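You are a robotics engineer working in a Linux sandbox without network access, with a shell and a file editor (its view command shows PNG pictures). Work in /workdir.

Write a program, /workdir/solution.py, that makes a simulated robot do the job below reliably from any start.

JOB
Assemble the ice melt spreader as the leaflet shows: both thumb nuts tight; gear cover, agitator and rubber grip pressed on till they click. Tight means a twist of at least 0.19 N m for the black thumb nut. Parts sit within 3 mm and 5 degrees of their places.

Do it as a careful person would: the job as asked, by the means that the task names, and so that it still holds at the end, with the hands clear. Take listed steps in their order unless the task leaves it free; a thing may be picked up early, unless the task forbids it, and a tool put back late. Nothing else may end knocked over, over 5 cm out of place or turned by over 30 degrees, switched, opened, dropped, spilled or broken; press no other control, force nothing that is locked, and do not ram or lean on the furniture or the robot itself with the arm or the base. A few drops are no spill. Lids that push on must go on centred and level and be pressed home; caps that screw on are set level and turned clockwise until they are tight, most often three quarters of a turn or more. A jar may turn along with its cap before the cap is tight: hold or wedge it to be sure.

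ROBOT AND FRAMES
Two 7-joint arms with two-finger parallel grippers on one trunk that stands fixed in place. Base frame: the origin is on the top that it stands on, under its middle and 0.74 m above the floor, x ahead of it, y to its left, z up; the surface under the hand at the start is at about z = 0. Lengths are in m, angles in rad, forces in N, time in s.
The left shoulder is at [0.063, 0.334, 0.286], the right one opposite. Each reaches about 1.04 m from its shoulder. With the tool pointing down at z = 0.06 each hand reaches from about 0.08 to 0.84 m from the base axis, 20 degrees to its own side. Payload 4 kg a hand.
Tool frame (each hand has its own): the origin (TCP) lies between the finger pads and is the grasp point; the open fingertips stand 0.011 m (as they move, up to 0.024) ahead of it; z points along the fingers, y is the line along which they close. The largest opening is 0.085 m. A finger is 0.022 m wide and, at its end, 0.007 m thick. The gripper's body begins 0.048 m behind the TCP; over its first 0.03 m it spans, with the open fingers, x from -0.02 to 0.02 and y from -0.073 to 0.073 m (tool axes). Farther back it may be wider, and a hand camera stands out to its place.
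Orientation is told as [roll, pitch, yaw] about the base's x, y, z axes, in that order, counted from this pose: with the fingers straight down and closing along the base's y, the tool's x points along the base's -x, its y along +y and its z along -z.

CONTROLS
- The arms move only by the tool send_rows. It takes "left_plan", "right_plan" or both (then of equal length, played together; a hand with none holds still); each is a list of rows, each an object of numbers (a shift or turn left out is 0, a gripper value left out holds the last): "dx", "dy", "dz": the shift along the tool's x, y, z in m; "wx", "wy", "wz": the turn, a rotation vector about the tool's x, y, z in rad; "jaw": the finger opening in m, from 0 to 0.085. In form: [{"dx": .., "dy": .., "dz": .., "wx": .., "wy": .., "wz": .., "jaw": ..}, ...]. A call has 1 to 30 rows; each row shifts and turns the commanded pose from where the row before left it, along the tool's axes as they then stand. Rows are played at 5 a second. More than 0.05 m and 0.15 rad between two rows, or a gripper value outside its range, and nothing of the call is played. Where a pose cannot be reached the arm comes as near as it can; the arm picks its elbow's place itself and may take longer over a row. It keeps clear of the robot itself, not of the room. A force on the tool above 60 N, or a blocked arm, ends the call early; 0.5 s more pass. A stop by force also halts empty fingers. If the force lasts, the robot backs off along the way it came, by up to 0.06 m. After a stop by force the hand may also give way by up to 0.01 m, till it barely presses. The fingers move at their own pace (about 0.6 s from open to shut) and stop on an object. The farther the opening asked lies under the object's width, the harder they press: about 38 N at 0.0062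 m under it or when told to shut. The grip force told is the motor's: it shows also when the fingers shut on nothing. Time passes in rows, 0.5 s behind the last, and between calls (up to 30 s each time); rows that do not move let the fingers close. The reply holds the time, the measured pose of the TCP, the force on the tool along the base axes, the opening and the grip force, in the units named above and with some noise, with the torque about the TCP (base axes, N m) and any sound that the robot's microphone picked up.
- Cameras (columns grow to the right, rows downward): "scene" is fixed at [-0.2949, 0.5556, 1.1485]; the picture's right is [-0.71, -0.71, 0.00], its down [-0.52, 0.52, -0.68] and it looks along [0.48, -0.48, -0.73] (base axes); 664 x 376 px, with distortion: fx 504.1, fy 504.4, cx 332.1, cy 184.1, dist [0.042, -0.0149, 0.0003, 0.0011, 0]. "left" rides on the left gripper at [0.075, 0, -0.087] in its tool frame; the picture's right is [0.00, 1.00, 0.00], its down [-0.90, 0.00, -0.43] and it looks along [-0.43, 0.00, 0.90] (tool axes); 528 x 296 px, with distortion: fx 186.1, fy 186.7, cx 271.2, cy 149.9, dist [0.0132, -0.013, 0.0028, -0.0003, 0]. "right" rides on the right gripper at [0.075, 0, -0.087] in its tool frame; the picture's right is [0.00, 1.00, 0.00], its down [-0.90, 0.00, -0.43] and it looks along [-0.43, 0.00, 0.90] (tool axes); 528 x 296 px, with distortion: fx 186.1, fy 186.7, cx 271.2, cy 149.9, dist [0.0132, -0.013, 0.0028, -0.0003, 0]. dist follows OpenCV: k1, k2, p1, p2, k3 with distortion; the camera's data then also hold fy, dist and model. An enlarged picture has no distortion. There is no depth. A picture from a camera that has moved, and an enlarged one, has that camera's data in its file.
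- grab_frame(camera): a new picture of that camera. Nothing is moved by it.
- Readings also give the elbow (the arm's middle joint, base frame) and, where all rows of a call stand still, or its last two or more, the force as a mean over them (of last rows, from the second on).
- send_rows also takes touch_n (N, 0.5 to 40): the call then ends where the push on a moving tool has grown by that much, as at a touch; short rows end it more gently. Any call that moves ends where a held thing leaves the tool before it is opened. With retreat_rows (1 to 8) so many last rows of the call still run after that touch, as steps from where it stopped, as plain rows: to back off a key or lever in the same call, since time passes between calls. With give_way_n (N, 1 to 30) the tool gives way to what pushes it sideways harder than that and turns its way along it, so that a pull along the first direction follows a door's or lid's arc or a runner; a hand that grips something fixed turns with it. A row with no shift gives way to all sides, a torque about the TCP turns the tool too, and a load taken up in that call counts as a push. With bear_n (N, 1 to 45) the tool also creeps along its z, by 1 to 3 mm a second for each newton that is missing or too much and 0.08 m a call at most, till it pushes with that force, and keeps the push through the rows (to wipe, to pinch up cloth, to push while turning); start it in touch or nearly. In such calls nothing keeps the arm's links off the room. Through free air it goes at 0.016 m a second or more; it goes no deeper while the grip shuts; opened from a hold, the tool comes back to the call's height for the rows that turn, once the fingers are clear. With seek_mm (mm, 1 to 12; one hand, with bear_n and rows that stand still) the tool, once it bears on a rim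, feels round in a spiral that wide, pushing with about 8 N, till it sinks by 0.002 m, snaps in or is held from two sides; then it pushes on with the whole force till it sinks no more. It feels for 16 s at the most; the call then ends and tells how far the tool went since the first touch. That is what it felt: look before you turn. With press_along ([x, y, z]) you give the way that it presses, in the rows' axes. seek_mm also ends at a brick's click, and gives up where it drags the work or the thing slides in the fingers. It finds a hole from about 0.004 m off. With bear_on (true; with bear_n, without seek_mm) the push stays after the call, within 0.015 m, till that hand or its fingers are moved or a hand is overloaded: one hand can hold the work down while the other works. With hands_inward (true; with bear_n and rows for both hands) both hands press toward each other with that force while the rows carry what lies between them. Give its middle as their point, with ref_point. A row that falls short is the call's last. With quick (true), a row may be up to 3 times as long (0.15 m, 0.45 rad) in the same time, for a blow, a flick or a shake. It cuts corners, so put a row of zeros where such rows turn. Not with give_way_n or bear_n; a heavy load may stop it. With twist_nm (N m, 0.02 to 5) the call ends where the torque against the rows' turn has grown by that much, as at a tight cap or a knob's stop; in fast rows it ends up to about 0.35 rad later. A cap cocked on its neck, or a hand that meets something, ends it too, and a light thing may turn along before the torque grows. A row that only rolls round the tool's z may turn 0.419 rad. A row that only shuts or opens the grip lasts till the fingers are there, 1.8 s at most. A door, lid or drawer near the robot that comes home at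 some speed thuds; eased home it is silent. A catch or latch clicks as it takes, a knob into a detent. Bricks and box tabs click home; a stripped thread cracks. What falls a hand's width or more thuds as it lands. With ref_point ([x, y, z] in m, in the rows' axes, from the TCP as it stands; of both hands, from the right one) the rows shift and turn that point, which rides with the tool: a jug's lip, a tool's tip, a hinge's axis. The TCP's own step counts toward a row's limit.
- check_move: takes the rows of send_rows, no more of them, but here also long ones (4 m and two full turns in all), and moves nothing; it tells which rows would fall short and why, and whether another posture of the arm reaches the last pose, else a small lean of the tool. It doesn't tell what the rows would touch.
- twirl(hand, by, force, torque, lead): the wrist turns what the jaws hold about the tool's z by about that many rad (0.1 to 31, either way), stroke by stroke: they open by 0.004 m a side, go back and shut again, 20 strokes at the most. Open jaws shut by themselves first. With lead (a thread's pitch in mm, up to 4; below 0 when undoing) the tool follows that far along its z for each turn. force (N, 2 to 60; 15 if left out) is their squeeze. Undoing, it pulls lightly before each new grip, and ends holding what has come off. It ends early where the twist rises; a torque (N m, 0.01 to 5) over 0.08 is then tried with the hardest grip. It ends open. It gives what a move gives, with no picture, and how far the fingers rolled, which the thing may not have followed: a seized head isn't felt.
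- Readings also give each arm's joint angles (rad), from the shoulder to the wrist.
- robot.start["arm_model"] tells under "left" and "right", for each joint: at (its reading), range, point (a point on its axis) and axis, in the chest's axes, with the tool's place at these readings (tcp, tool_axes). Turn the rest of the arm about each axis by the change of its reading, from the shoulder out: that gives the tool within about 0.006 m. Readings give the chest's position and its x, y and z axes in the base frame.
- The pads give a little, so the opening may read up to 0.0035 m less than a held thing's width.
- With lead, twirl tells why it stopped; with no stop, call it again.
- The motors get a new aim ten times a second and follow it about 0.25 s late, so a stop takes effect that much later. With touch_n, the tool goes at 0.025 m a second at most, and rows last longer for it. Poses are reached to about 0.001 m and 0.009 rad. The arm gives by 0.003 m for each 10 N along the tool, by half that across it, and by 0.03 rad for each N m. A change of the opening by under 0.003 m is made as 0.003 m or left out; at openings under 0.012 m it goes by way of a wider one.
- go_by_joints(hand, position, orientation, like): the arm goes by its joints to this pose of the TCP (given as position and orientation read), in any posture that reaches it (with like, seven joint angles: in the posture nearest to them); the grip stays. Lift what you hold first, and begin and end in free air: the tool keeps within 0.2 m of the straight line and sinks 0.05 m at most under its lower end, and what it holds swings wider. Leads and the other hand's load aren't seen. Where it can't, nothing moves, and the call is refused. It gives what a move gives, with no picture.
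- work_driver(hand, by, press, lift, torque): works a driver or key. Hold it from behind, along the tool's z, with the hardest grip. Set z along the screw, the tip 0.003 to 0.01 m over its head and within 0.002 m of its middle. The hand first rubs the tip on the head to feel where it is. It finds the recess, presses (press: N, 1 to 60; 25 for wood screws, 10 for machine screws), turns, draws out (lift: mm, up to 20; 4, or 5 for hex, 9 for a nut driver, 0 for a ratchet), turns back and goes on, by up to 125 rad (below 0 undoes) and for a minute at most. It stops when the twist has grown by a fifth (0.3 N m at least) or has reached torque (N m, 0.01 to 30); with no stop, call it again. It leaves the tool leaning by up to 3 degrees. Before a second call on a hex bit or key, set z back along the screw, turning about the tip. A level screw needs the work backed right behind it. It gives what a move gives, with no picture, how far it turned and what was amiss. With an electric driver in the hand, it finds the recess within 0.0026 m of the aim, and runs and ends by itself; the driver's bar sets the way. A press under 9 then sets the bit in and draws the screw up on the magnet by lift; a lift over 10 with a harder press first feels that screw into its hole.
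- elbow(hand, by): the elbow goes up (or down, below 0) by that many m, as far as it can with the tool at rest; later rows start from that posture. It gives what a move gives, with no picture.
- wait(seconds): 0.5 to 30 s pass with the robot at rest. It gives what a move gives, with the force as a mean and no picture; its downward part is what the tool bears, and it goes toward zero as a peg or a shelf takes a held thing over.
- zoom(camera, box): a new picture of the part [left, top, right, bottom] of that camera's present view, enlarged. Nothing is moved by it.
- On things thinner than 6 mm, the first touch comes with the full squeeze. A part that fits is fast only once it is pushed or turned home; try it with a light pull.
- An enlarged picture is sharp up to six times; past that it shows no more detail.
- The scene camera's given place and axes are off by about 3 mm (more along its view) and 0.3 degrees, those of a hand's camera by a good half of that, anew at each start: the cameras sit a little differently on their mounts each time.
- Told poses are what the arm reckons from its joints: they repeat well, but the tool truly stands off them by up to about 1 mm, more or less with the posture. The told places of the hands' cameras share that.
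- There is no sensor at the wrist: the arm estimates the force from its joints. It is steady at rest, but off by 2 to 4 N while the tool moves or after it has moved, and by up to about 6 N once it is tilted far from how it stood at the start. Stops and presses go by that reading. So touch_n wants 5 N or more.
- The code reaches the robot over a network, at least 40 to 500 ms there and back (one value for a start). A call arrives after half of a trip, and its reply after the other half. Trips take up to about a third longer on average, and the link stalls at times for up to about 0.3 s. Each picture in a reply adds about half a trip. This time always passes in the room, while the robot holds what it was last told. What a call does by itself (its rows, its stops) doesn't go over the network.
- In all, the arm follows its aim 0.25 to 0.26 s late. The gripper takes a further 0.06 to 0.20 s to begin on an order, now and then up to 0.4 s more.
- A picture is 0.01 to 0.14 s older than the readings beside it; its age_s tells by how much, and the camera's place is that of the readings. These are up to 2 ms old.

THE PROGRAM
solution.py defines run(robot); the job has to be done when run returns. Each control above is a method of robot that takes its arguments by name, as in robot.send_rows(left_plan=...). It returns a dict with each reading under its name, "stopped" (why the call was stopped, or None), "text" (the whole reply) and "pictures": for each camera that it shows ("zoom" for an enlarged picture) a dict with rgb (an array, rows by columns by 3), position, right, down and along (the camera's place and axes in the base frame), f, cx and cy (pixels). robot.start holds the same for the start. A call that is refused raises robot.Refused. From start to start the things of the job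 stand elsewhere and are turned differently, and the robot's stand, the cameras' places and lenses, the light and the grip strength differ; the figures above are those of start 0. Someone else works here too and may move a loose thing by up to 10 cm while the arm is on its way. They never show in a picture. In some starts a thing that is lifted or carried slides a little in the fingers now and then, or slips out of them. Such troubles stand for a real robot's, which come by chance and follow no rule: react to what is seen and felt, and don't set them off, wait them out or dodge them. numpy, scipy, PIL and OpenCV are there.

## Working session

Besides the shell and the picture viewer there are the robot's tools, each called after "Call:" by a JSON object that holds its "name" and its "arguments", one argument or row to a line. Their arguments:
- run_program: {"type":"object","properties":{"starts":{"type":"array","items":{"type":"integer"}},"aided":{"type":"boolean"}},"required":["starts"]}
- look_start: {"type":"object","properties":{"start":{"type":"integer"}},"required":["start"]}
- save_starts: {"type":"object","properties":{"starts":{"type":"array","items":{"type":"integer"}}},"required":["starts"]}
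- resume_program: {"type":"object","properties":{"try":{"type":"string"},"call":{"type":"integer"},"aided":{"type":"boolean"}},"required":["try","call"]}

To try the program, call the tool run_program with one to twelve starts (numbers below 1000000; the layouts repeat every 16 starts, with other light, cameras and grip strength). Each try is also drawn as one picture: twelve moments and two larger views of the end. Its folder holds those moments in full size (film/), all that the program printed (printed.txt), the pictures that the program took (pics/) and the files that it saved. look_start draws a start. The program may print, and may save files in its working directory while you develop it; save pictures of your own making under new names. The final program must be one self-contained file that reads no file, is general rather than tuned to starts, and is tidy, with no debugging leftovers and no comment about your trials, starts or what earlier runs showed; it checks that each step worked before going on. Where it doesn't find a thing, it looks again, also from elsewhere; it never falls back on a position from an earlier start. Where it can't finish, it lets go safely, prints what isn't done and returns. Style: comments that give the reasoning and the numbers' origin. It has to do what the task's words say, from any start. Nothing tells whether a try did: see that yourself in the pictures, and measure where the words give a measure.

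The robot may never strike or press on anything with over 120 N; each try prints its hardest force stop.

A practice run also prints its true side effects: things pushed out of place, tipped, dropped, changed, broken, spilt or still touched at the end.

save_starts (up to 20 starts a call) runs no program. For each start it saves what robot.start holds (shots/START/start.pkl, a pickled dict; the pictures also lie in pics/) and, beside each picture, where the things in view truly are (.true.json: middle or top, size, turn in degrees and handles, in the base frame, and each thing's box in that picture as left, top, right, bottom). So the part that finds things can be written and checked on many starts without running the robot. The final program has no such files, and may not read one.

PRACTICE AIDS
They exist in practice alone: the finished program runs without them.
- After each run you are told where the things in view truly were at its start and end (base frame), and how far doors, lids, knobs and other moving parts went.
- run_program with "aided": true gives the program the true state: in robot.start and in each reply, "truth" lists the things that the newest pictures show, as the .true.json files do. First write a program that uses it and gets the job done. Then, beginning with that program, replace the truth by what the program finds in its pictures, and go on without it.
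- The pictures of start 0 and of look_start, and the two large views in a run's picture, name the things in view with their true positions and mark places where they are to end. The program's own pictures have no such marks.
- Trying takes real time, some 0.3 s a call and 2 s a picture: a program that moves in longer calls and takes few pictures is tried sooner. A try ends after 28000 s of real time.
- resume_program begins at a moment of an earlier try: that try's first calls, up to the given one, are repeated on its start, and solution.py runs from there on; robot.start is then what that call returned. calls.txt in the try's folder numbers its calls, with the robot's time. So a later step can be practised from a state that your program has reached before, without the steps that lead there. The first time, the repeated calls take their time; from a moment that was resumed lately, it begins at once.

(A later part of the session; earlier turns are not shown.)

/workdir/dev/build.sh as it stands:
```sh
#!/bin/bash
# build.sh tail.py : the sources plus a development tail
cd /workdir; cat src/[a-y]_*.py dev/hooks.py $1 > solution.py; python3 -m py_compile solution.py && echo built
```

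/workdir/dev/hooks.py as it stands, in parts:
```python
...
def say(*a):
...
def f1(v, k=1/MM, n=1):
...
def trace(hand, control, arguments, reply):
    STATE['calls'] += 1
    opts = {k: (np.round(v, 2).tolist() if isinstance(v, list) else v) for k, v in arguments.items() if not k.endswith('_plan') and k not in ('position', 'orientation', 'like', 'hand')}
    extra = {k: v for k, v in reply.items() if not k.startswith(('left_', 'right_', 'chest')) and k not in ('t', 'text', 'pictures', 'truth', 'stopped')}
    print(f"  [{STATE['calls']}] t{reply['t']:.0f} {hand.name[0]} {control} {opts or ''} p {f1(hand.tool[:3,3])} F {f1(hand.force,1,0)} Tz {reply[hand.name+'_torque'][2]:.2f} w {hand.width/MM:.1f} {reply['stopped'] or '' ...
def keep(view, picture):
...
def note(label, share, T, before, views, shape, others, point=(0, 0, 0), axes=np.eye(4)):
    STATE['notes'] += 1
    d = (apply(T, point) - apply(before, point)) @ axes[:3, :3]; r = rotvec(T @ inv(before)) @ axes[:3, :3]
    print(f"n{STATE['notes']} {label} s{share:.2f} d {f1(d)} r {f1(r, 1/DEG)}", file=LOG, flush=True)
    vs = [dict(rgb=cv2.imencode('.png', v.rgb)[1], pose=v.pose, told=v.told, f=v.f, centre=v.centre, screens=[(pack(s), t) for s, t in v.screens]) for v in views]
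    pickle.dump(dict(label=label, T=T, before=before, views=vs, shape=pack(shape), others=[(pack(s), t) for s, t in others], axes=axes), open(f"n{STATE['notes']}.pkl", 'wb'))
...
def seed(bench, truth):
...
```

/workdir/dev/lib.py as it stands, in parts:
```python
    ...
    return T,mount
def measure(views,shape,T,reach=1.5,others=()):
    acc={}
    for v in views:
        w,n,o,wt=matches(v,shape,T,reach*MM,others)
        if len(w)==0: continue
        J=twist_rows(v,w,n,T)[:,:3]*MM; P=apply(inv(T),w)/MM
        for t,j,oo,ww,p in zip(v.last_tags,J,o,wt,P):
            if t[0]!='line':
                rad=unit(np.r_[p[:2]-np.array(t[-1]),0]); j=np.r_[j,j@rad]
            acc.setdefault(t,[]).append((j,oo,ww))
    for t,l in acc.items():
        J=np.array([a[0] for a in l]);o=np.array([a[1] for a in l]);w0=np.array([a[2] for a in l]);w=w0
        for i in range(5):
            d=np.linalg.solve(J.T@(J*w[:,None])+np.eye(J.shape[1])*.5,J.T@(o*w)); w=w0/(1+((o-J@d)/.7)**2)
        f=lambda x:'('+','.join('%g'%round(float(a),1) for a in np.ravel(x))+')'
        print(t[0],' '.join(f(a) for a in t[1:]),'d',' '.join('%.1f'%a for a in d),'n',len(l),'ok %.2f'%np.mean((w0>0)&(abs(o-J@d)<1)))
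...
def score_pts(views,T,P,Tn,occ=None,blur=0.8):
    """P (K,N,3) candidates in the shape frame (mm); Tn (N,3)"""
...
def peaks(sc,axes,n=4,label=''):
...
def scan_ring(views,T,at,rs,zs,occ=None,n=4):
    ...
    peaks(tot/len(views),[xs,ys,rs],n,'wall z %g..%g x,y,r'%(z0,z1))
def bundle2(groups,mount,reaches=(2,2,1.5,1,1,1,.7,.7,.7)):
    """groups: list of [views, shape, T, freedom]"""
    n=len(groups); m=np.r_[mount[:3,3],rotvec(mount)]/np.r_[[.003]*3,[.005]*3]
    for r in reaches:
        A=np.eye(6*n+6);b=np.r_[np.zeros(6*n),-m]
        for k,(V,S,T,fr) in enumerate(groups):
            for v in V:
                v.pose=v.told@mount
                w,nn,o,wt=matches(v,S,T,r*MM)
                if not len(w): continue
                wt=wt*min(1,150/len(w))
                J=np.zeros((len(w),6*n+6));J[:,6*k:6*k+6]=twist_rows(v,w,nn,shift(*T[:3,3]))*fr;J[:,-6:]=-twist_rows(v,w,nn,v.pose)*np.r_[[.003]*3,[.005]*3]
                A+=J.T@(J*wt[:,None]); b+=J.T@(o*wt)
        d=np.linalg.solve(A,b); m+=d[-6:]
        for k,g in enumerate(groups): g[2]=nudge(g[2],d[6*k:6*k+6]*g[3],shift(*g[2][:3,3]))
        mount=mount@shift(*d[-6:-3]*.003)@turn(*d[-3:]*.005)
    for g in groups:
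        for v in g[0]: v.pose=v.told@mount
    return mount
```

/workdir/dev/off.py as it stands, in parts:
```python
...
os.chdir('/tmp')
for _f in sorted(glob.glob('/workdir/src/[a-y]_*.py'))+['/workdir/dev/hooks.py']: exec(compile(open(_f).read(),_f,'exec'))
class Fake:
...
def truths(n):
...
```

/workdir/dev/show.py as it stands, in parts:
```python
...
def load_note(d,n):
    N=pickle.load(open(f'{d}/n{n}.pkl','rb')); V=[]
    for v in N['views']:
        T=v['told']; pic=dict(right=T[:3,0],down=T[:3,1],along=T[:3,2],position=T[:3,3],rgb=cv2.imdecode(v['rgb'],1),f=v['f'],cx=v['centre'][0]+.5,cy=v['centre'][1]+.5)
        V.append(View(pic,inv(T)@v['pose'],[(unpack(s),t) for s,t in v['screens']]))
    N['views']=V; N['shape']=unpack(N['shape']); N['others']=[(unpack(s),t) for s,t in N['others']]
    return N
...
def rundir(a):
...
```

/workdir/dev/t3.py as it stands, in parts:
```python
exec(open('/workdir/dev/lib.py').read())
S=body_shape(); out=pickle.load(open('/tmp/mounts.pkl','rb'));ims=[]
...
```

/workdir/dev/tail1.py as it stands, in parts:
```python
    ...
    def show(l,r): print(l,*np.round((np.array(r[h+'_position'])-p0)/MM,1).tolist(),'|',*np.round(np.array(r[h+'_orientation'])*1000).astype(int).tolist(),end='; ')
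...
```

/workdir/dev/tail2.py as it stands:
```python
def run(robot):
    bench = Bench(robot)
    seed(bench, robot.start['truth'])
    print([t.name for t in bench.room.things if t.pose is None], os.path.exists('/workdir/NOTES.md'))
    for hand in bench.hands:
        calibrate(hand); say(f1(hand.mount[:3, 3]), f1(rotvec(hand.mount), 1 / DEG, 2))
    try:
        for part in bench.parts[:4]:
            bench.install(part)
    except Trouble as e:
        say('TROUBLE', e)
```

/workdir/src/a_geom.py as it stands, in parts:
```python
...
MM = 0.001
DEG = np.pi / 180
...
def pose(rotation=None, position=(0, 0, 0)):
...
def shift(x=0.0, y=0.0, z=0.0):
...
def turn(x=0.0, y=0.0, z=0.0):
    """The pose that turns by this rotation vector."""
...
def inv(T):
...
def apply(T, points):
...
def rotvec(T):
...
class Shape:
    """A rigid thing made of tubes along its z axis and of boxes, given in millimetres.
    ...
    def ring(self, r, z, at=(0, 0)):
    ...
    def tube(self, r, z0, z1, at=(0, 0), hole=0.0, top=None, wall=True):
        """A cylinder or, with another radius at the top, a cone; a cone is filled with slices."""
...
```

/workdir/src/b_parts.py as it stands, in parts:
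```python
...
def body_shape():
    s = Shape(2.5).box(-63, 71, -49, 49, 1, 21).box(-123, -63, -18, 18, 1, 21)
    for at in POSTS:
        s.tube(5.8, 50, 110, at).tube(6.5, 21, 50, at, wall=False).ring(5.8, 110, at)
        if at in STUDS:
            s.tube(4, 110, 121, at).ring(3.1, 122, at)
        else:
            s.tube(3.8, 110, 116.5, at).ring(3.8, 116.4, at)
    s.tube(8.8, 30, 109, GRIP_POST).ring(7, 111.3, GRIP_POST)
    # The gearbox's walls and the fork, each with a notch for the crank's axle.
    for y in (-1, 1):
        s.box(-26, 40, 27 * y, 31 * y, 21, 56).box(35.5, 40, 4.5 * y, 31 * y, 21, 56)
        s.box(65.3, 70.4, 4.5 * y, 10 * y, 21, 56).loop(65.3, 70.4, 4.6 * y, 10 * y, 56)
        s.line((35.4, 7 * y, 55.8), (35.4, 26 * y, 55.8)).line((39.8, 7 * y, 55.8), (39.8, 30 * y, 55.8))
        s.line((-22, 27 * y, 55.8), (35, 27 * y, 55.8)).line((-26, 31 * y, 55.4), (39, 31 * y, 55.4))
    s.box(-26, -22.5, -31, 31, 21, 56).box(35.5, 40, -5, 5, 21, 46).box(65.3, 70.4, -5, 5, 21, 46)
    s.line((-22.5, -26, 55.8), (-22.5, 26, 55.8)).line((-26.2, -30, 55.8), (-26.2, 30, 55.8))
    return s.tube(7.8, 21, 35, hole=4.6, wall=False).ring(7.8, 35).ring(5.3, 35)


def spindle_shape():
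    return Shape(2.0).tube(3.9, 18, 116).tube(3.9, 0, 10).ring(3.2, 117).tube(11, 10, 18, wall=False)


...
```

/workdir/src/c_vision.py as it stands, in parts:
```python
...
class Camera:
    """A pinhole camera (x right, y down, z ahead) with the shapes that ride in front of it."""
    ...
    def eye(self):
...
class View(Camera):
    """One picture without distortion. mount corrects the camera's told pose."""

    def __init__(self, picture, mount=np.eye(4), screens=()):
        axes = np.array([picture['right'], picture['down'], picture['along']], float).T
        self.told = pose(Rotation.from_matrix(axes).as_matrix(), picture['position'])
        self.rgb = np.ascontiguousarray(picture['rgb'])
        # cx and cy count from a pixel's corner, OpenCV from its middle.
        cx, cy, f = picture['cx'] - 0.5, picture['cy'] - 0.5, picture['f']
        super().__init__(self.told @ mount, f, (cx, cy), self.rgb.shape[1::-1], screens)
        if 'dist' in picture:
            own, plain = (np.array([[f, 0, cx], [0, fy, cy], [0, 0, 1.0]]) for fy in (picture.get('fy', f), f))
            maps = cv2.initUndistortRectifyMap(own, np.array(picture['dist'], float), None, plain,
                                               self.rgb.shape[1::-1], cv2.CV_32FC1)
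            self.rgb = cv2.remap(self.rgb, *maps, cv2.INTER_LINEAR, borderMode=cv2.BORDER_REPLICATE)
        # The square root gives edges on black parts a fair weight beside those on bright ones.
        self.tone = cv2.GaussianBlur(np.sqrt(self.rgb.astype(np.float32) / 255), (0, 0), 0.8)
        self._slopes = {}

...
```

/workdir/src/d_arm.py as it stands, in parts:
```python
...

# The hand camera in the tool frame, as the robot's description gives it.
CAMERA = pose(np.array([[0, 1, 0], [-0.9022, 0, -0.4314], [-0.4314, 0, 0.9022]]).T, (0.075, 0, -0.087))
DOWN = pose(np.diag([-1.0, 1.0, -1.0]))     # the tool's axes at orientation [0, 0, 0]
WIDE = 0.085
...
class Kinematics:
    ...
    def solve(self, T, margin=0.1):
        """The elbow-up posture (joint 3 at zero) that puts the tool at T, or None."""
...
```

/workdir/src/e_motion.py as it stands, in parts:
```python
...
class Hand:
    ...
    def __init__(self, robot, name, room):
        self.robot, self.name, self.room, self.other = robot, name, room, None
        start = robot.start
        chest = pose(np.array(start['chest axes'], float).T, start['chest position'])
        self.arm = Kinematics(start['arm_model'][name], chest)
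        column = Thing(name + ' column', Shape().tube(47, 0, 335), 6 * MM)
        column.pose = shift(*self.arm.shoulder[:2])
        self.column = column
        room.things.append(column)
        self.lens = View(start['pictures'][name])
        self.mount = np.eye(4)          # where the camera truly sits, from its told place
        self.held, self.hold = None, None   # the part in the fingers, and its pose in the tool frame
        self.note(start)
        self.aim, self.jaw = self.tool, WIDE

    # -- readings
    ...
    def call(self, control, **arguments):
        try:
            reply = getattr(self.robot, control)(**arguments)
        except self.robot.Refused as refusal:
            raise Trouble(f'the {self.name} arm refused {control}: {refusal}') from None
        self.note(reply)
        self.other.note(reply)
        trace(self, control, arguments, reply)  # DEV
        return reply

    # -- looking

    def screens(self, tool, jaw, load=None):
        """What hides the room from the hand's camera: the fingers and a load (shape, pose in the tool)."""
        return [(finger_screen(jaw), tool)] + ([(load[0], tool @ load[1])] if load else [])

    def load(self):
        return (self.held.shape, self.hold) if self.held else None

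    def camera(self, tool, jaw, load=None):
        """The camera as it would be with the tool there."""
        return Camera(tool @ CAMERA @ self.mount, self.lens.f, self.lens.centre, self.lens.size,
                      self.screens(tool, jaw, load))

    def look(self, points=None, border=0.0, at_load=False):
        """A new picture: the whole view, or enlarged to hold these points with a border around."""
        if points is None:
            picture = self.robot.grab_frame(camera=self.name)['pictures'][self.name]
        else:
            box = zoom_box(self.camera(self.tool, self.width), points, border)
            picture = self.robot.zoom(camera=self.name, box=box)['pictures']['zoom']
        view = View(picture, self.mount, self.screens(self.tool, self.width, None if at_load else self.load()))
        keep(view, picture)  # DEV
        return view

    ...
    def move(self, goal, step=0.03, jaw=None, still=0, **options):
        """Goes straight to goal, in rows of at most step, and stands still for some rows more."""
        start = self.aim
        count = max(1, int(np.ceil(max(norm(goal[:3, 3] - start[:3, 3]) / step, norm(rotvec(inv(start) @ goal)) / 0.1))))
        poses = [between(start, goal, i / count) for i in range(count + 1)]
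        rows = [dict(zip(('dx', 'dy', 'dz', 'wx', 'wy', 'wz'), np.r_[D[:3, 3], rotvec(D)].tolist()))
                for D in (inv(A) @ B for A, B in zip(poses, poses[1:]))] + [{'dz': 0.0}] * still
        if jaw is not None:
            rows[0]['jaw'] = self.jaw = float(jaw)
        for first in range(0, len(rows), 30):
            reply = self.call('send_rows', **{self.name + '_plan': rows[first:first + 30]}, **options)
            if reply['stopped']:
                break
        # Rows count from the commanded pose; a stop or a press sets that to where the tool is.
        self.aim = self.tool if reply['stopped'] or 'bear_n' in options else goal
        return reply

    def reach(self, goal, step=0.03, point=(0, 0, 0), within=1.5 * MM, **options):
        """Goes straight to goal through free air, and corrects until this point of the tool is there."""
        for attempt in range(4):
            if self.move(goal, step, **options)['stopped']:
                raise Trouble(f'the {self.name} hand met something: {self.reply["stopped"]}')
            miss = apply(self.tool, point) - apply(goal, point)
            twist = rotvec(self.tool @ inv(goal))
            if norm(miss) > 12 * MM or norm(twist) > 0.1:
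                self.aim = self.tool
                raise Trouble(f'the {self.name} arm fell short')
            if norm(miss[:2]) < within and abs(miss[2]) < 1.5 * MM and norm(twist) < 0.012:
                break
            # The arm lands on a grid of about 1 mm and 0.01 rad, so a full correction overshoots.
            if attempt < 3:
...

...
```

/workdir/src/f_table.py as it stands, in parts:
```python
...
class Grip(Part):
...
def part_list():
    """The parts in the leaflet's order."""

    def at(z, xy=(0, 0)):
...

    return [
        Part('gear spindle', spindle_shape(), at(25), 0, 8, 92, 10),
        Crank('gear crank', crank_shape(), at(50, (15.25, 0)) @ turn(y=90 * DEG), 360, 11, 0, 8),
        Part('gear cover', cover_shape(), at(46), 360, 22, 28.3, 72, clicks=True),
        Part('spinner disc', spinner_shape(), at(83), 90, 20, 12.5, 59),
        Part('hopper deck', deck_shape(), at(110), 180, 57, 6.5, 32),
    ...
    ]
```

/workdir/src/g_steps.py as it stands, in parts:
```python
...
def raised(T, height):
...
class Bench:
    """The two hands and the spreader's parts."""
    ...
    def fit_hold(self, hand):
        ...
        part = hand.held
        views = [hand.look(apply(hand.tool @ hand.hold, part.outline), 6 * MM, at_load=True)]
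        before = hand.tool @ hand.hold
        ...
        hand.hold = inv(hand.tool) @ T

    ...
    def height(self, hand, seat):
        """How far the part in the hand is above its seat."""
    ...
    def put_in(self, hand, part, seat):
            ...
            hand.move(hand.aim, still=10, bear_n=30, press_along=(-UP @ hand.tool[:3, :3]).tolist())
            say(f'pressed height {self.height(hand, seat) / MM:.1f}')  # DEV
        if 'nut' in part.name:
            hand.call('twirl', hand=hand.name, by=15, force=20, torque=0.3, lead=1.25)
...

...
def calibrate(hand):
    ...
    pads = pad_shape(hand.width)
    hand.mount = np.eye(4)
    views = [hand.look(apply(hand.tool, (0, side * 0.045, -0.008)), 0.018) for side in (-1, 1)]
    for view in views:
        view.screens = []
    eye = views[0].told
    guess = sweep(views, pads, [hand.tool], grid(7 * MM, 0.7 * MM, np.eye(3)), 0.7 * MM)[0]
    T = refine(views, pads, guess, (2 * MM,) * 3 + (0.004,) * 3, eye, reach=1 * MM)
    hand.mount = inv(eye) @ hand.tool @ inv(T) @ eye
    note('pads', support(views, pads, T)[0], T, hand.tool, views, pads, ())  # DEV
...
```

```bash
cd /workdir; python3 - <<'EOF'
def sub(f,a,b,n=1):
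    s=open(f).read(); assert s.count(a)>=1,(f,a); open(f,'w').write(s.replace(a,b) if n==0 else s.replace(a,b,n))
sub('src/c_vision.py','''    """One picture without distortion. mount corrects the camera's told pose."""

    def __init__(self, picture, mount=np.eye(4), screens=()):
        axes = np.array([picture['right'], picture['down'], picture['along']], float).T
        self.told = pose(Rotation.from_matrix(axes).as_matrix(), picture['position'])
''','''    """One picture without distortion, taken from the pose T or else from where the robot tells."""

    def __init__(self, picture, T=None, screens=()):
        if T is None:
            axes = np.array([picture['right'], picture['down'], picture['along']], float).T
            T = pose(Rotation.from_matrix(axes).as_matrix(), picture['position'])
''')
sub('src/c_vision.py','super().__init__(self.told @ mount, f,','super().__init__(T, f,')
sub('src/d_arm.py','''# The hand camera in the tool frame, as the robot's description gives it.
CAMERA = pose(np.array([[0, 1, 0], [-0.9022, 0, -0.4314], [-0.4314, 0, 0.9022]]).T, (0.075, 0, -0.087))
''','')
sub('src/e_motion.py','''        self.mount = np.eye(4)          # where the camera truly sits, from its told place
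''','')
sub('src/e_motion.py','''        self.aim, self.jaw = self.tool, WIDE
''','''        self.aim, self.jaw, self.settled = self.tool, WIDE, True
        self.mount = inv(self.tool) @ self.lens.pose        # the camera's pose in the tool frame
''')
sub('src/e_motion.py','''        self.other.note(reply)
''','''        self.other.note(reply)
        self.settled = False
''')
sub('src/e_motion.py','Camera(tool @ CAMERA @ self.mount,','Camera(tool @ self.mount,')
sub('src/e_motion.py','''        if points is None:
            picture''','''        self.settle()
        if points is None:
            picture''')
sub('src/e_motion.py','''        view = View(picture, self.mount, self.screens(self.tool, self.width, None if at_load else self.load()))
''','''        # The camera's told place stands about 1 mm off the tool's, so it is reckoned from the tool.
        screens = self.screens(self.tool, self.width, None if at_load else self.load())
        view = View(picture, self.tool @ self.mount, screens)
''')
sub('src/e_motion.py','''    # -- looking
''','''    def settle(self):
        """The arm creeps on by some 0.5 mm after a call has returned."""
        if not self.settled:
            self.call('wait', seconds=0.5)
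        self.settled = True

    # -- looking
''')
sub('src/e_motion.py','''        self.aim = self.tool if reply['stopped'] or 'bear_n' in options else goal
''','''        self.aim = self.tool if reply['stopped'] or 'bear_n' in options else goal
        self.settled = still >= 3 and not reply['stopped']
''')
sub('src/e_motion.py',"if self.move(goal, step, **options)['stopped']:","if self.move(goal, step, still=3, **options)['stopped']:")
sub('src/g_steps.py','''    hand.mount = np.eye(4)
''','')
sub('src/g_steps.py','''    eye = views[0].told
''','''    eye = views[0].pose
''')
sub('src/g_steps.py','hand.mount = inv(eye) @ hand.tool @ inv(T) @ eye','hand.mount = inv(T) @ eye')
sub('src/g_steps.py','''        views = [hand.look(apply(hand.tool @ hand.hold''','''        hand.settle()
        views = [hand.look(apply(hand.tool @ hand.hold''')
sub('src/g_steps.py','''            say(f'pressed height {self.height(hand, seat) / MM:.1f}')  # DEV
''','''            say(f'pressed height {self.height(hand, seat) / MM:.1f}', hand.reply.get('heard'))  # DEV
            hand.move(hand.aim, still=3)
            for i in range(3): hand.move(raised(hand.aim, 0.0001), still=3)
''')
sub('src/f_table.py','at(25), 0, 8, 92, 10)','at(25.5), 0, 8, 92, 9.5)')
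sub('src/f_table.py','360, 11, 0, 8)','360, 14.5, 0, 8)')
sub('src/f_table.py','at(46), 360, 22, 28.3, 72','at(50), 360, 22, 28.3, 68.5')
sub('src/f_table.py','at(83), 90, 20, 12.5, 59','at(86), 90, 20, 12.5, 56.5')
sub('dev/hooks.py',"told=v.told, ","")
sub('dev/hooks.py',"""not k.startswith(('left_', 'right_', 'chest'))""","""not k.startswith(('left_', 'right_', 'chest', 'left joints', 'right joints', 'stopped'))""")
sub('dev/hooks.py',"{reply['stopped'] or ''}","{str(reply['stopped'] or '').split('; the commanded')[0].replace('the force on the tool changed by as much as was asked', 'TOUCH')}")
sub('dev/hooks.py',"    opts = {","    if control == 'wait' and arguments['seconds'] == 0.5 and len(reply.get('heard', '')) == 0: return\n    opts = {")
sub('dev/show.py',"T=v['told'];","T=v['pose'];")
sub('dev/show.py',"View(pic,inv(T)@v['pose'],","View(pic,T,")
sub('dev/tail2.py',"bench.parts[:4]","bench.parts")
sub('dev/tail2.py',"say(f1(hand.mount[:3, 3]), f1(rotvec(hand.mount), 1 / DEG, 2))","say(f1(hand.mount[:3, 3]))")
EOF
dev/build.sh dev/tail2.py
```

```text
built
```

Call:
{"name": "run_program", "arguments": {
  "starts": [2],
  "aided": true
}}

```text
start 2: the program ran to its end; ended at 253 s after 166 calls; force stops 0; side effects: none; picture: runs/014_start2/film.png
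truly, at the start (base frame, m): spreader body middle [0.373, -0.178, 0.061], turned 136.0 degrees; gear spindle middle [0.338, 0.029, 0.064], turned -47.0 degrees; gear crank middle [0.445, -0.347, 0.025], turned 31.0 degrees; spinner disc middle [0.071, 0.172, 0.011], turned -86.0 degrees; hopper deck middle [0.218, 0.238, 0.009], turned 158.0 degrees; flow disc middle [0.075, -0.097, 0.01], turned -39.0 degrees; hopper middle [0.688, -0.429, 0.04], turned 83.0 degrees; lump sieve middle [0.49, -0.629, 0.012], turned 161.0 degrees; gear cover middle [0.217, -0.021, 0.018], turned 88.0 degrees; black thumb nut middle [0.099, -0.188, 0.008], turned 57.0 degrees; black thumb nut middle [0.142, -0.063, 0.008], turned 25.0 degrees; agitator middle [0.369, -0.409, 0.009], turned -137.0 degrees; rubber grip middle [0.219, -0.361, 0.015], turned 10.0 degrees; spreader leaflet middle [0.526, 0.064, 0.133], turned -47.0 degrees; spindle holder middle [0.338, 0.029, 0.008], turned -47.0 degrees; crank rest middle [0.606, -0.238, 0.027], turned -45.0 degrees
truly, at the end (base frame, m): spreader body middle [0.373, -0.178, 0.061], turned 136.0 degrees; gear spindle middle [0.355, -0.159, 0.084], turned 136.0 degrees; gear crank middle [0.312, -0.117, 0.038], turned 135.0 degrees; spinner disc middle [0.356, -0.159, 0.097], turned 136.0 degrees; hopper deck middle [0.218, 0.238, 0.009], turned 158.0 degrees; flow disc middle [0.075, -0.097, 0.01], turned -39.0 degrees; hopper middle [0.688, -0.429, 0.04], turned 83.0 degrees; lump sieve middle [0.49, -0.629, 0.012], turned 161.0 degrees; gear cover middle [0.35, -0.155, 0.068], turned 135.0 degrees; black thumb nut middle [0.099, -0.188, 0.008], turned 57.0 degrees; black thumb nut middle [0.142, -0.063, 0.008], turned 25.0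 degrees; agitator middle [0.369, -0.409, 0.009], turned -137.0 degrees; rubber grip middle [0.219, -0.361, 0.015], turned 10.0 degrees; spindle holder middle [0.338, 0.029, 0.008], turned -47.0 degrees; spreader leaflet middle [0.526, 0.064, 0.133], turned -47.0 degrees; crank rest middle [0.606, -0.238, 0.027], turned -45.0 degrees
[] True
74.4 1.5 -87.7
74.8 0.2 -86.4
== gear spindle: left, tilt 0
width 8.0 of 8.0
entry touched False height 3.6
seat touched True height 0.9
== gear crank: right, tilt 1
width 14.1 of 14.5
entry touched False height 2.1
seat touched True height 0.8
== gear cover: left, tilt 0
width 22.1 of 22.0
entry touched False height 62.4
slide touched False height 17.7
seat touched True height 6.4
pressed height -2.1 snap
== spinner disc: right, tilt 0
width 19.2 of 20.0
entry touched False height 50.7
slide touched False height 17.6
seat touched True height -0.2
== hopper deck: right, tilt 0
TROUBLE the right arm finds no free way
```

```bash
cd /workdir; grep -E "^n|^=" runs/014_start2/log.txt | cut -c1-70 | paste - - ; grep -B2 -A12 bear_n runs/014_start2/log.txt | cut -c1-140
```

```text
n1 pads s1.00 d 0.6 -0.7 -0.6 r -0.0 -0.0 -0.0	n2 pads s1.00 d -0.2 -1.0 0.6 r -0.1 -0.0 0.0
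== gear spindle: left, tilt 0	n3 gear spindle s0.93 d -0.1 0.6 0.4 r 0.0 -0.1 -0.0
n4 gear spindle s0.94 d 0.4 -0.2 0.8 r -0.0 -0.1 -0.1	n5 gear spindle s0.93 d 0.4 -0.2 0.4 r -0.0 -0.1 -0.0
n6 hold s1.00 d 0.2 0.4 0.2 r -0.2 -0.1 0.0	n7 body s0.91 d 1.2 0.2 0.1 r 0.1 0.1 -0.5
n8 hold s0.98 d 0.7 -0.0 -0.1 r 0.1 0.3 0.0	n9 body s0.90 d -0.3 0.1 0.0 r 0.1 0.0 0.0
n10 body s0.94 d -0.6 0.2 0.2 r -0.0 0.2 -0.0	n11 check s0.95 d 0.4 0.3 3.5 r -0.1 0.4 0.0
== gear crank: right, tilt 1	n12 gear crank s0.87 d 0.9 0.8 1.1 r -0.2 0.8 0.1
n13 gear crank s0.89 d -0.1 -0.0 0.4 r 0.0 0.2 -0.0	n14 gear crank s0.88 d -0.1 -0.0 -0.1 r 0.1 0.0 -0.0
n15 hold s0.94 d 0.1 -0.1 -0.2 r 0.2 0.1 0.0	n16 body s0.89 d -0.5 0.4 -0.4 r -0.0 0.0 -0.1
n17 hold s0.90 d -0.1 -0.1 0.4 r 0.2 -0.3 -0.0	n18 body s0.85 d -0.2 -0.1 -0.1 r 0.1 0.1 0.2
n19 body s0.85 d 0.3 0.3 -0.7 r 0.3 -0.2 -0.0	n20 check s0.81 d 0.1 -0.5 0.9 r 0.0 0.9 0.3
== gear cover: left, tilt 0	n21 gear cover s0.90 d -0.2 0.1 0.2 r -0.1 -0.3 0.4
n22 gear cover s0.93 d 0.0 -0.1 0.2 r -0.3 -0.2 -0.1	n23 gear cover s0.90 d 0.0 -0.0 -0.1 r -0.3 0.0 -0.1
n24 hold s0.94 d 0.0 0.6 -0.0 r -0.9 -0.1 -0.0	n25 body s0.76 d 0.6 -0.4 1.7 r 0.0 -0.2 -0.1
n26 spindle s0.74 d 1.5 1.7 -0.0 r -0.8 0.8 0.0	n27 hold s0.93 d 0.0 0.1 -0.1 r -0.2 -0.6 -0.4
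n28 body s0.77 d 0.1 0.1 0.0 r 0.1 -0.1 0.0	n29 spindle s0.74 d 0.0 0.2 0.3 r -0.1 -0.0 -0.0
n30 body s0.75 d 0.1 -0.4 -0.3 r -0.3 -0.1 -0.0	n31 check s0.95 d -1.0 0.0 0.1 r -0.5 1.1 0.1
== spinner disc: right, tilt 0	n32 spinner disc s0.94 d -0.4 0.3 0.3 r -0.1 -0.0 0.3
n33 spinner disc s0.95 d 0.0 0.0 -0.3 r 0.0 -0.1 -0.1	n34 spinner disc s0.95 d -0.0 0.0 -0.1 r 0.1 -0.0 0.0
n35 hold s0.93 d -0.1 -0.0 0.2 r 0.2 -0.4 -0.6	n36 body s0.73 d -0.3 0.7 -0.5 r -0.0 0.1 0.1
n37 spindle s0.78 d -0.1 0.8 0.1 r -0.4 -0.1 -0.0	n38 hold s0.96 d -0.0 0.0 0.2 r 0.1 -0.1 0.4
n39 body s0.79 d 0.0 -0.2 -0.2 r -0.0 -0.1 -0.0	n40 spindle s0.75 d -0.2 0.8 0.2 r -0.4 -0.1 -0.0
n41 body s0.67 d 0.2 0.2 1.6 r 0.2 0.2 0.5	n42 check s0.97 d 0.1 -0.7 -1.0 r 0.1 0.3 0.1
== hopper deck: right, tilt 0	
  [111] t164 l send_rows {'touch_n': 6} p 355.2 -160.2 109.4 F -1 -2 1 Tz 0.20 w 22.1 stopped in row 12 (left hand): TOUCH 
seat touched True height 6.4
  [112] t167 l send_rows {'bear_n': 30, 'press_along': [-0.02, 0.03, 1.0]} p 354.7 -161.1 100.9 F -5 8 30 Tz 0.27 w 22.1  {'heard': 'snap'}
pressed height -2.1 snap
  [113] t168 l send_rows  p 354.7 -161.1 100.9 F -5 8 30 Tz 0.27 w 22.1  
  [114] t170 l send_rows  p 354.5 -161.0 100.9 F -6 8 30 Tz 0.24 w 22.1  
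  [115] t171 l send_rows  p 354.5 -161.0 100.8 F -6 8 30 Tz 0.24 w 22.1  
  [116] t172 l send_rows  p 354.6 -161.0 100.8 F -6 8 30 Tz 0.27 w 22.1  
  [117] t174 l send_rows  p 354.4 -160.6 100.7 F -0 -1 -1 Tz 0.23 w 30.1  
  [118] t176 l send_rows  p 356.1 -161.9 99.8 F -0 0 9 Tz 0.24 w 30.4  
  [119] t177 l send_rows  p 355.6 -161.1 168.3 F -0 -1 -1 Tz -0.05 w 30.1  
  [120] t178 l send_rows  p 355.6 -160.6 167.9 F -0 -1 0 Tz -0.01 w 85.1  
n30 body s0.75 d 0.1 -0.4 -0.3 r -0.3 -0.1 -0.0
n31 check s0.95 d -1.0 0.0 0.1 r -0.5 1.1 0.1
== spinner disc: right, tilt 0
```

```bash
cd /workdir; python3 dev/show.py 2 2 1 11:1 26:1 37:1 42:1
```

```text
(no output)
```

View /tmp/a.png

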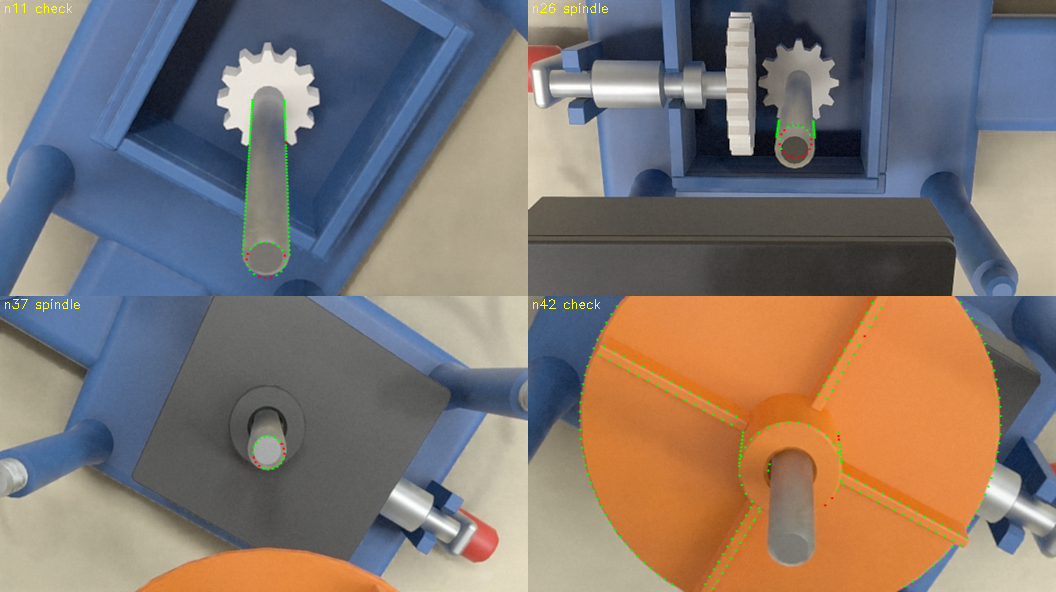

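```bash
cd /workdir; cat > dev/meas.py <<'EOF'
__name__='x'
exec(open('/workdir/dev/show.py').read())
_s=open('/workdir/dev/lib.py').read()
exec(_s[_s.index('def measure'):_s.index('def bundle2')])
EOF
cat > /tmp/t.py <<'EOF'
exec(open('/workdir/dev/meas.py').read())
d=rundir('2')
for n,i in ((11,1),(26,1),(37,1)):
    N=load_note(d,n); v=N['views'][i]; T=N['T'].copy()
    T[2,3]=N['before'][2,3]
    best=[]
    a=np.linspace(0,2*np.pi,40,endpoint=False); Tn=np.c_[-np.sin(a),np.cos(a),0*a]
    for z in (117,):
        xs=np.arange(-3,3,.1); rs=np.arange(2.2,4.4,.1)
        P=np.array([np.c_[x+r*np.cos(a),y+r*np.sin(a),z+0*a] for x in xs for y in xs for r in rs])
        peaks(score_pts([v],T,P,Tn),[xs,xs,rs],4,f'n{n}')
    print(np.round(apply(inv(T),v.eye)/MM))
N=load_note(d,5); scan_ring(N['views'],N['T'],(0,0),(3,6),(14,22))
N=load_note(d,16); scan_ring(N['views'],N['T'],(52,40),(2,5),(118,125)); scan_ring(N['views'],N['T'],(-52,-40),(2,5),(118,125))
EOF
python3 /tmp/t.py
```

```text
n11 -1.2,-0.6,3.0 :0.57 | -0.1,0.0,4.1 :0.51 | -2.2,-1.3,4.2 :0.21 | 0.2,1.4,2.9 :0.21
[ 64.  35. 290.]
n26 0.2,1.7,2.7 :0.81 | 0.1,2.3,3.2 :0.68 | 0.1,1.1,4.1 :0.68 | 0.1,0.5,3.9 :0.57
[ -1. -29. 272.]
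n37 -0.6,0.3,2.8 :0.72 | -0.7,0.7,4.1 :0.70 | 0.1,0.1,3.3 :0.63 | -1.0,1.3,3.7 :0.57
[ -9.  13. 258.]
ring(0, 0) r,z 3.8,19.0 :0.43
ring(52, 40) r,z 2.0,118.0 :0.00 | 2.0,118.2 :0.00 | 2.0,118.5 :0.00 | 2.0,118.8 :0.00
ring(-52, -40) r,z 4.0,120.8 :0.46 | 2.0,118.0 :0.14
```

```bash
cd /workdir; cat > dev/ed.py <<'EOF'
def sub(f,a,b,n=1):
    f=f if '/' in f else [g for g in __import__('glob').glob('/workdir/src/'+f+'_*.py')][0]
    s=open(f).read(); assert s.count(a)>=1,(f,a); open(f,'w').write(s.replace(a,b) if n==0 else s.replace(a,b,n))
def between_marks(f,a,b,new):
    f=f if '/' in f else [g for g in __import__('glob').glob('/workdir/src/'+f+'_*.py')][0]
    s=open(f).read(); i=s.index(a); j=s.index(b,i) if b else len(s); open(f,'w').write(s[:i]+new+s[j:])
EOF
python3 - <<'EOF'
exec(open('dev/ed.py').read())
sub('b','''    return Shape(2.0).tube(3.9, 18, 116).tube(3.9, 0, 10).ring(3.2, 117).tube(11, 10, 18, wall=False)
''','''    s = Shape(2.0).tube(3.95, 19, 114).tube(3.95, 0, 10).tube(11.5, 10, 19, wall=False).ring(3.9, 19)
    return s.tube(3.95, 114, 117, top=2.8, wall=False).ring(4, 114).ring(2.8, 117)
''')
sub('b','s.tube(4, 110, 121, at).ring(3.1, 122, at)','s.tube(4, 110, 121, at).ring(4, 120.8, at).ring(3.1, 122, at)')
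EOF
cat >> dev/off.py <<'EOF'
class Sim(Fake):
    """kinematic stand-in: moves succeed, pictures are not taken"""
    def attach(s,b):
        s.b=b; s.state={h.name:dict(q=h.q.copy(),T=h.tool.copy(),w=.085) for h in b.hands}; s.t=0; s.n=0; s.worst=(1,'')
    def reply(s,stopped=None):
        r=dict(t=s.t,stopped=stopped); s.n+=1
        for n,st in s.state.items():
            r.update({n+'_position':st['T'][:3,3],n+'_orientation':Rotation.from_matrix((st['T']@DOWN)[:3,:3]).as_euler('xyz'),n+'_joint angles':st['q'],n+'_width':st['w'],n+'_ft_force':[0,0,0],n+'_torque':[0,0,0]})
        return r
    def wait(s,seconds): return s.reply()
    def twirl(s,**k): return s.reply()
    def go_by_joints(s,hand,position,orientation,like):
        st=s.state[hand]; st['q']=np.array(like); st['T']=pose(Rotation.from_euler('xyz',orientation).as_matrix(),position)@DOWN
        return s.reply()
    def send_rows(s,**k):
        h=[h for h in s.b.hands if h.name+'_plan' in k][0]; st=s.state[h.name]
        for row in k[h.name+'_plan']:
            T=st['T']@shift(*[row.get(a,0) for a in ('dx','dy','dz')])@turn(*[row.get(a,0) for a in ('wx','wy','wz')])
            q=h.arm.solve(T,0.0)
            if q is None or np.abs(q-st['q']).max()>1.2: print('SHORT',end=' '); return s.reply()
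            st['q'],st['T']=q,T
            if 'jaw' in row: st['w']=row['jaw']
        return s.reply()
def sim_at(n):
    r=Sim(n); b=Bench(r); seed(b,truths(n)); r.attach(b); return b
EOF
cat > /tmp/t.py <<'EOF'
exec(open('/workdir/dev/off.py').read())
b=sim_at(2)
import re
for l in open('/workdir/runs/014_start2/log.txt').readlines()[-45:]:
    if 'go_by' in l: print(l[:70])
EOF
python3 /tmp/t.py
```

```text
  [124] t184 l go_by_joints  p 377.1 86.8 259.9 F -1 -1 -1 Tz 0.03 w 8
  [125] t188 r go_by_joints  p 359.5 -305.9 332.6 F 0 -1 -1 Tz 0.03 w 
  [126] t191 r go_by_joints  p 274.6 -101.9 285.9 F 0 -1 1 Tz 0.09 w 8
  [127] t194 r go_by_joints  p 66.8 -9.9 240.1 F 2 -1 -0 Tz 0.04 w 85.
  [128] t196 r go_by_joints  p 71.3 172.2 126.5 F -0 -1 -1 Tz 0.03 w 8
  [141] t212 r go_by_joints  p 66.5 -10.5 239.8 F -1 -0 1 Tz 0.08 w 19
  [142] t218 r go_by_joints  p 370.3 -101.4 196.1 F -0 -1 -1 Tz 0.10 w
  [164] t249 l go_by_joints  p 192.0 -10.1 322.1 F 0 0 -1 Tz 0.09 w 85
  [165] t251 l go_by_joints  p 4.0 15.4 380.1 F 1 -1 -1 Tz -0.11 w 85.
  [166] t253 l go_by_joints  p -30.7 -182.1 380.0 F -0 -0 -1 Tz 0.00 w
```

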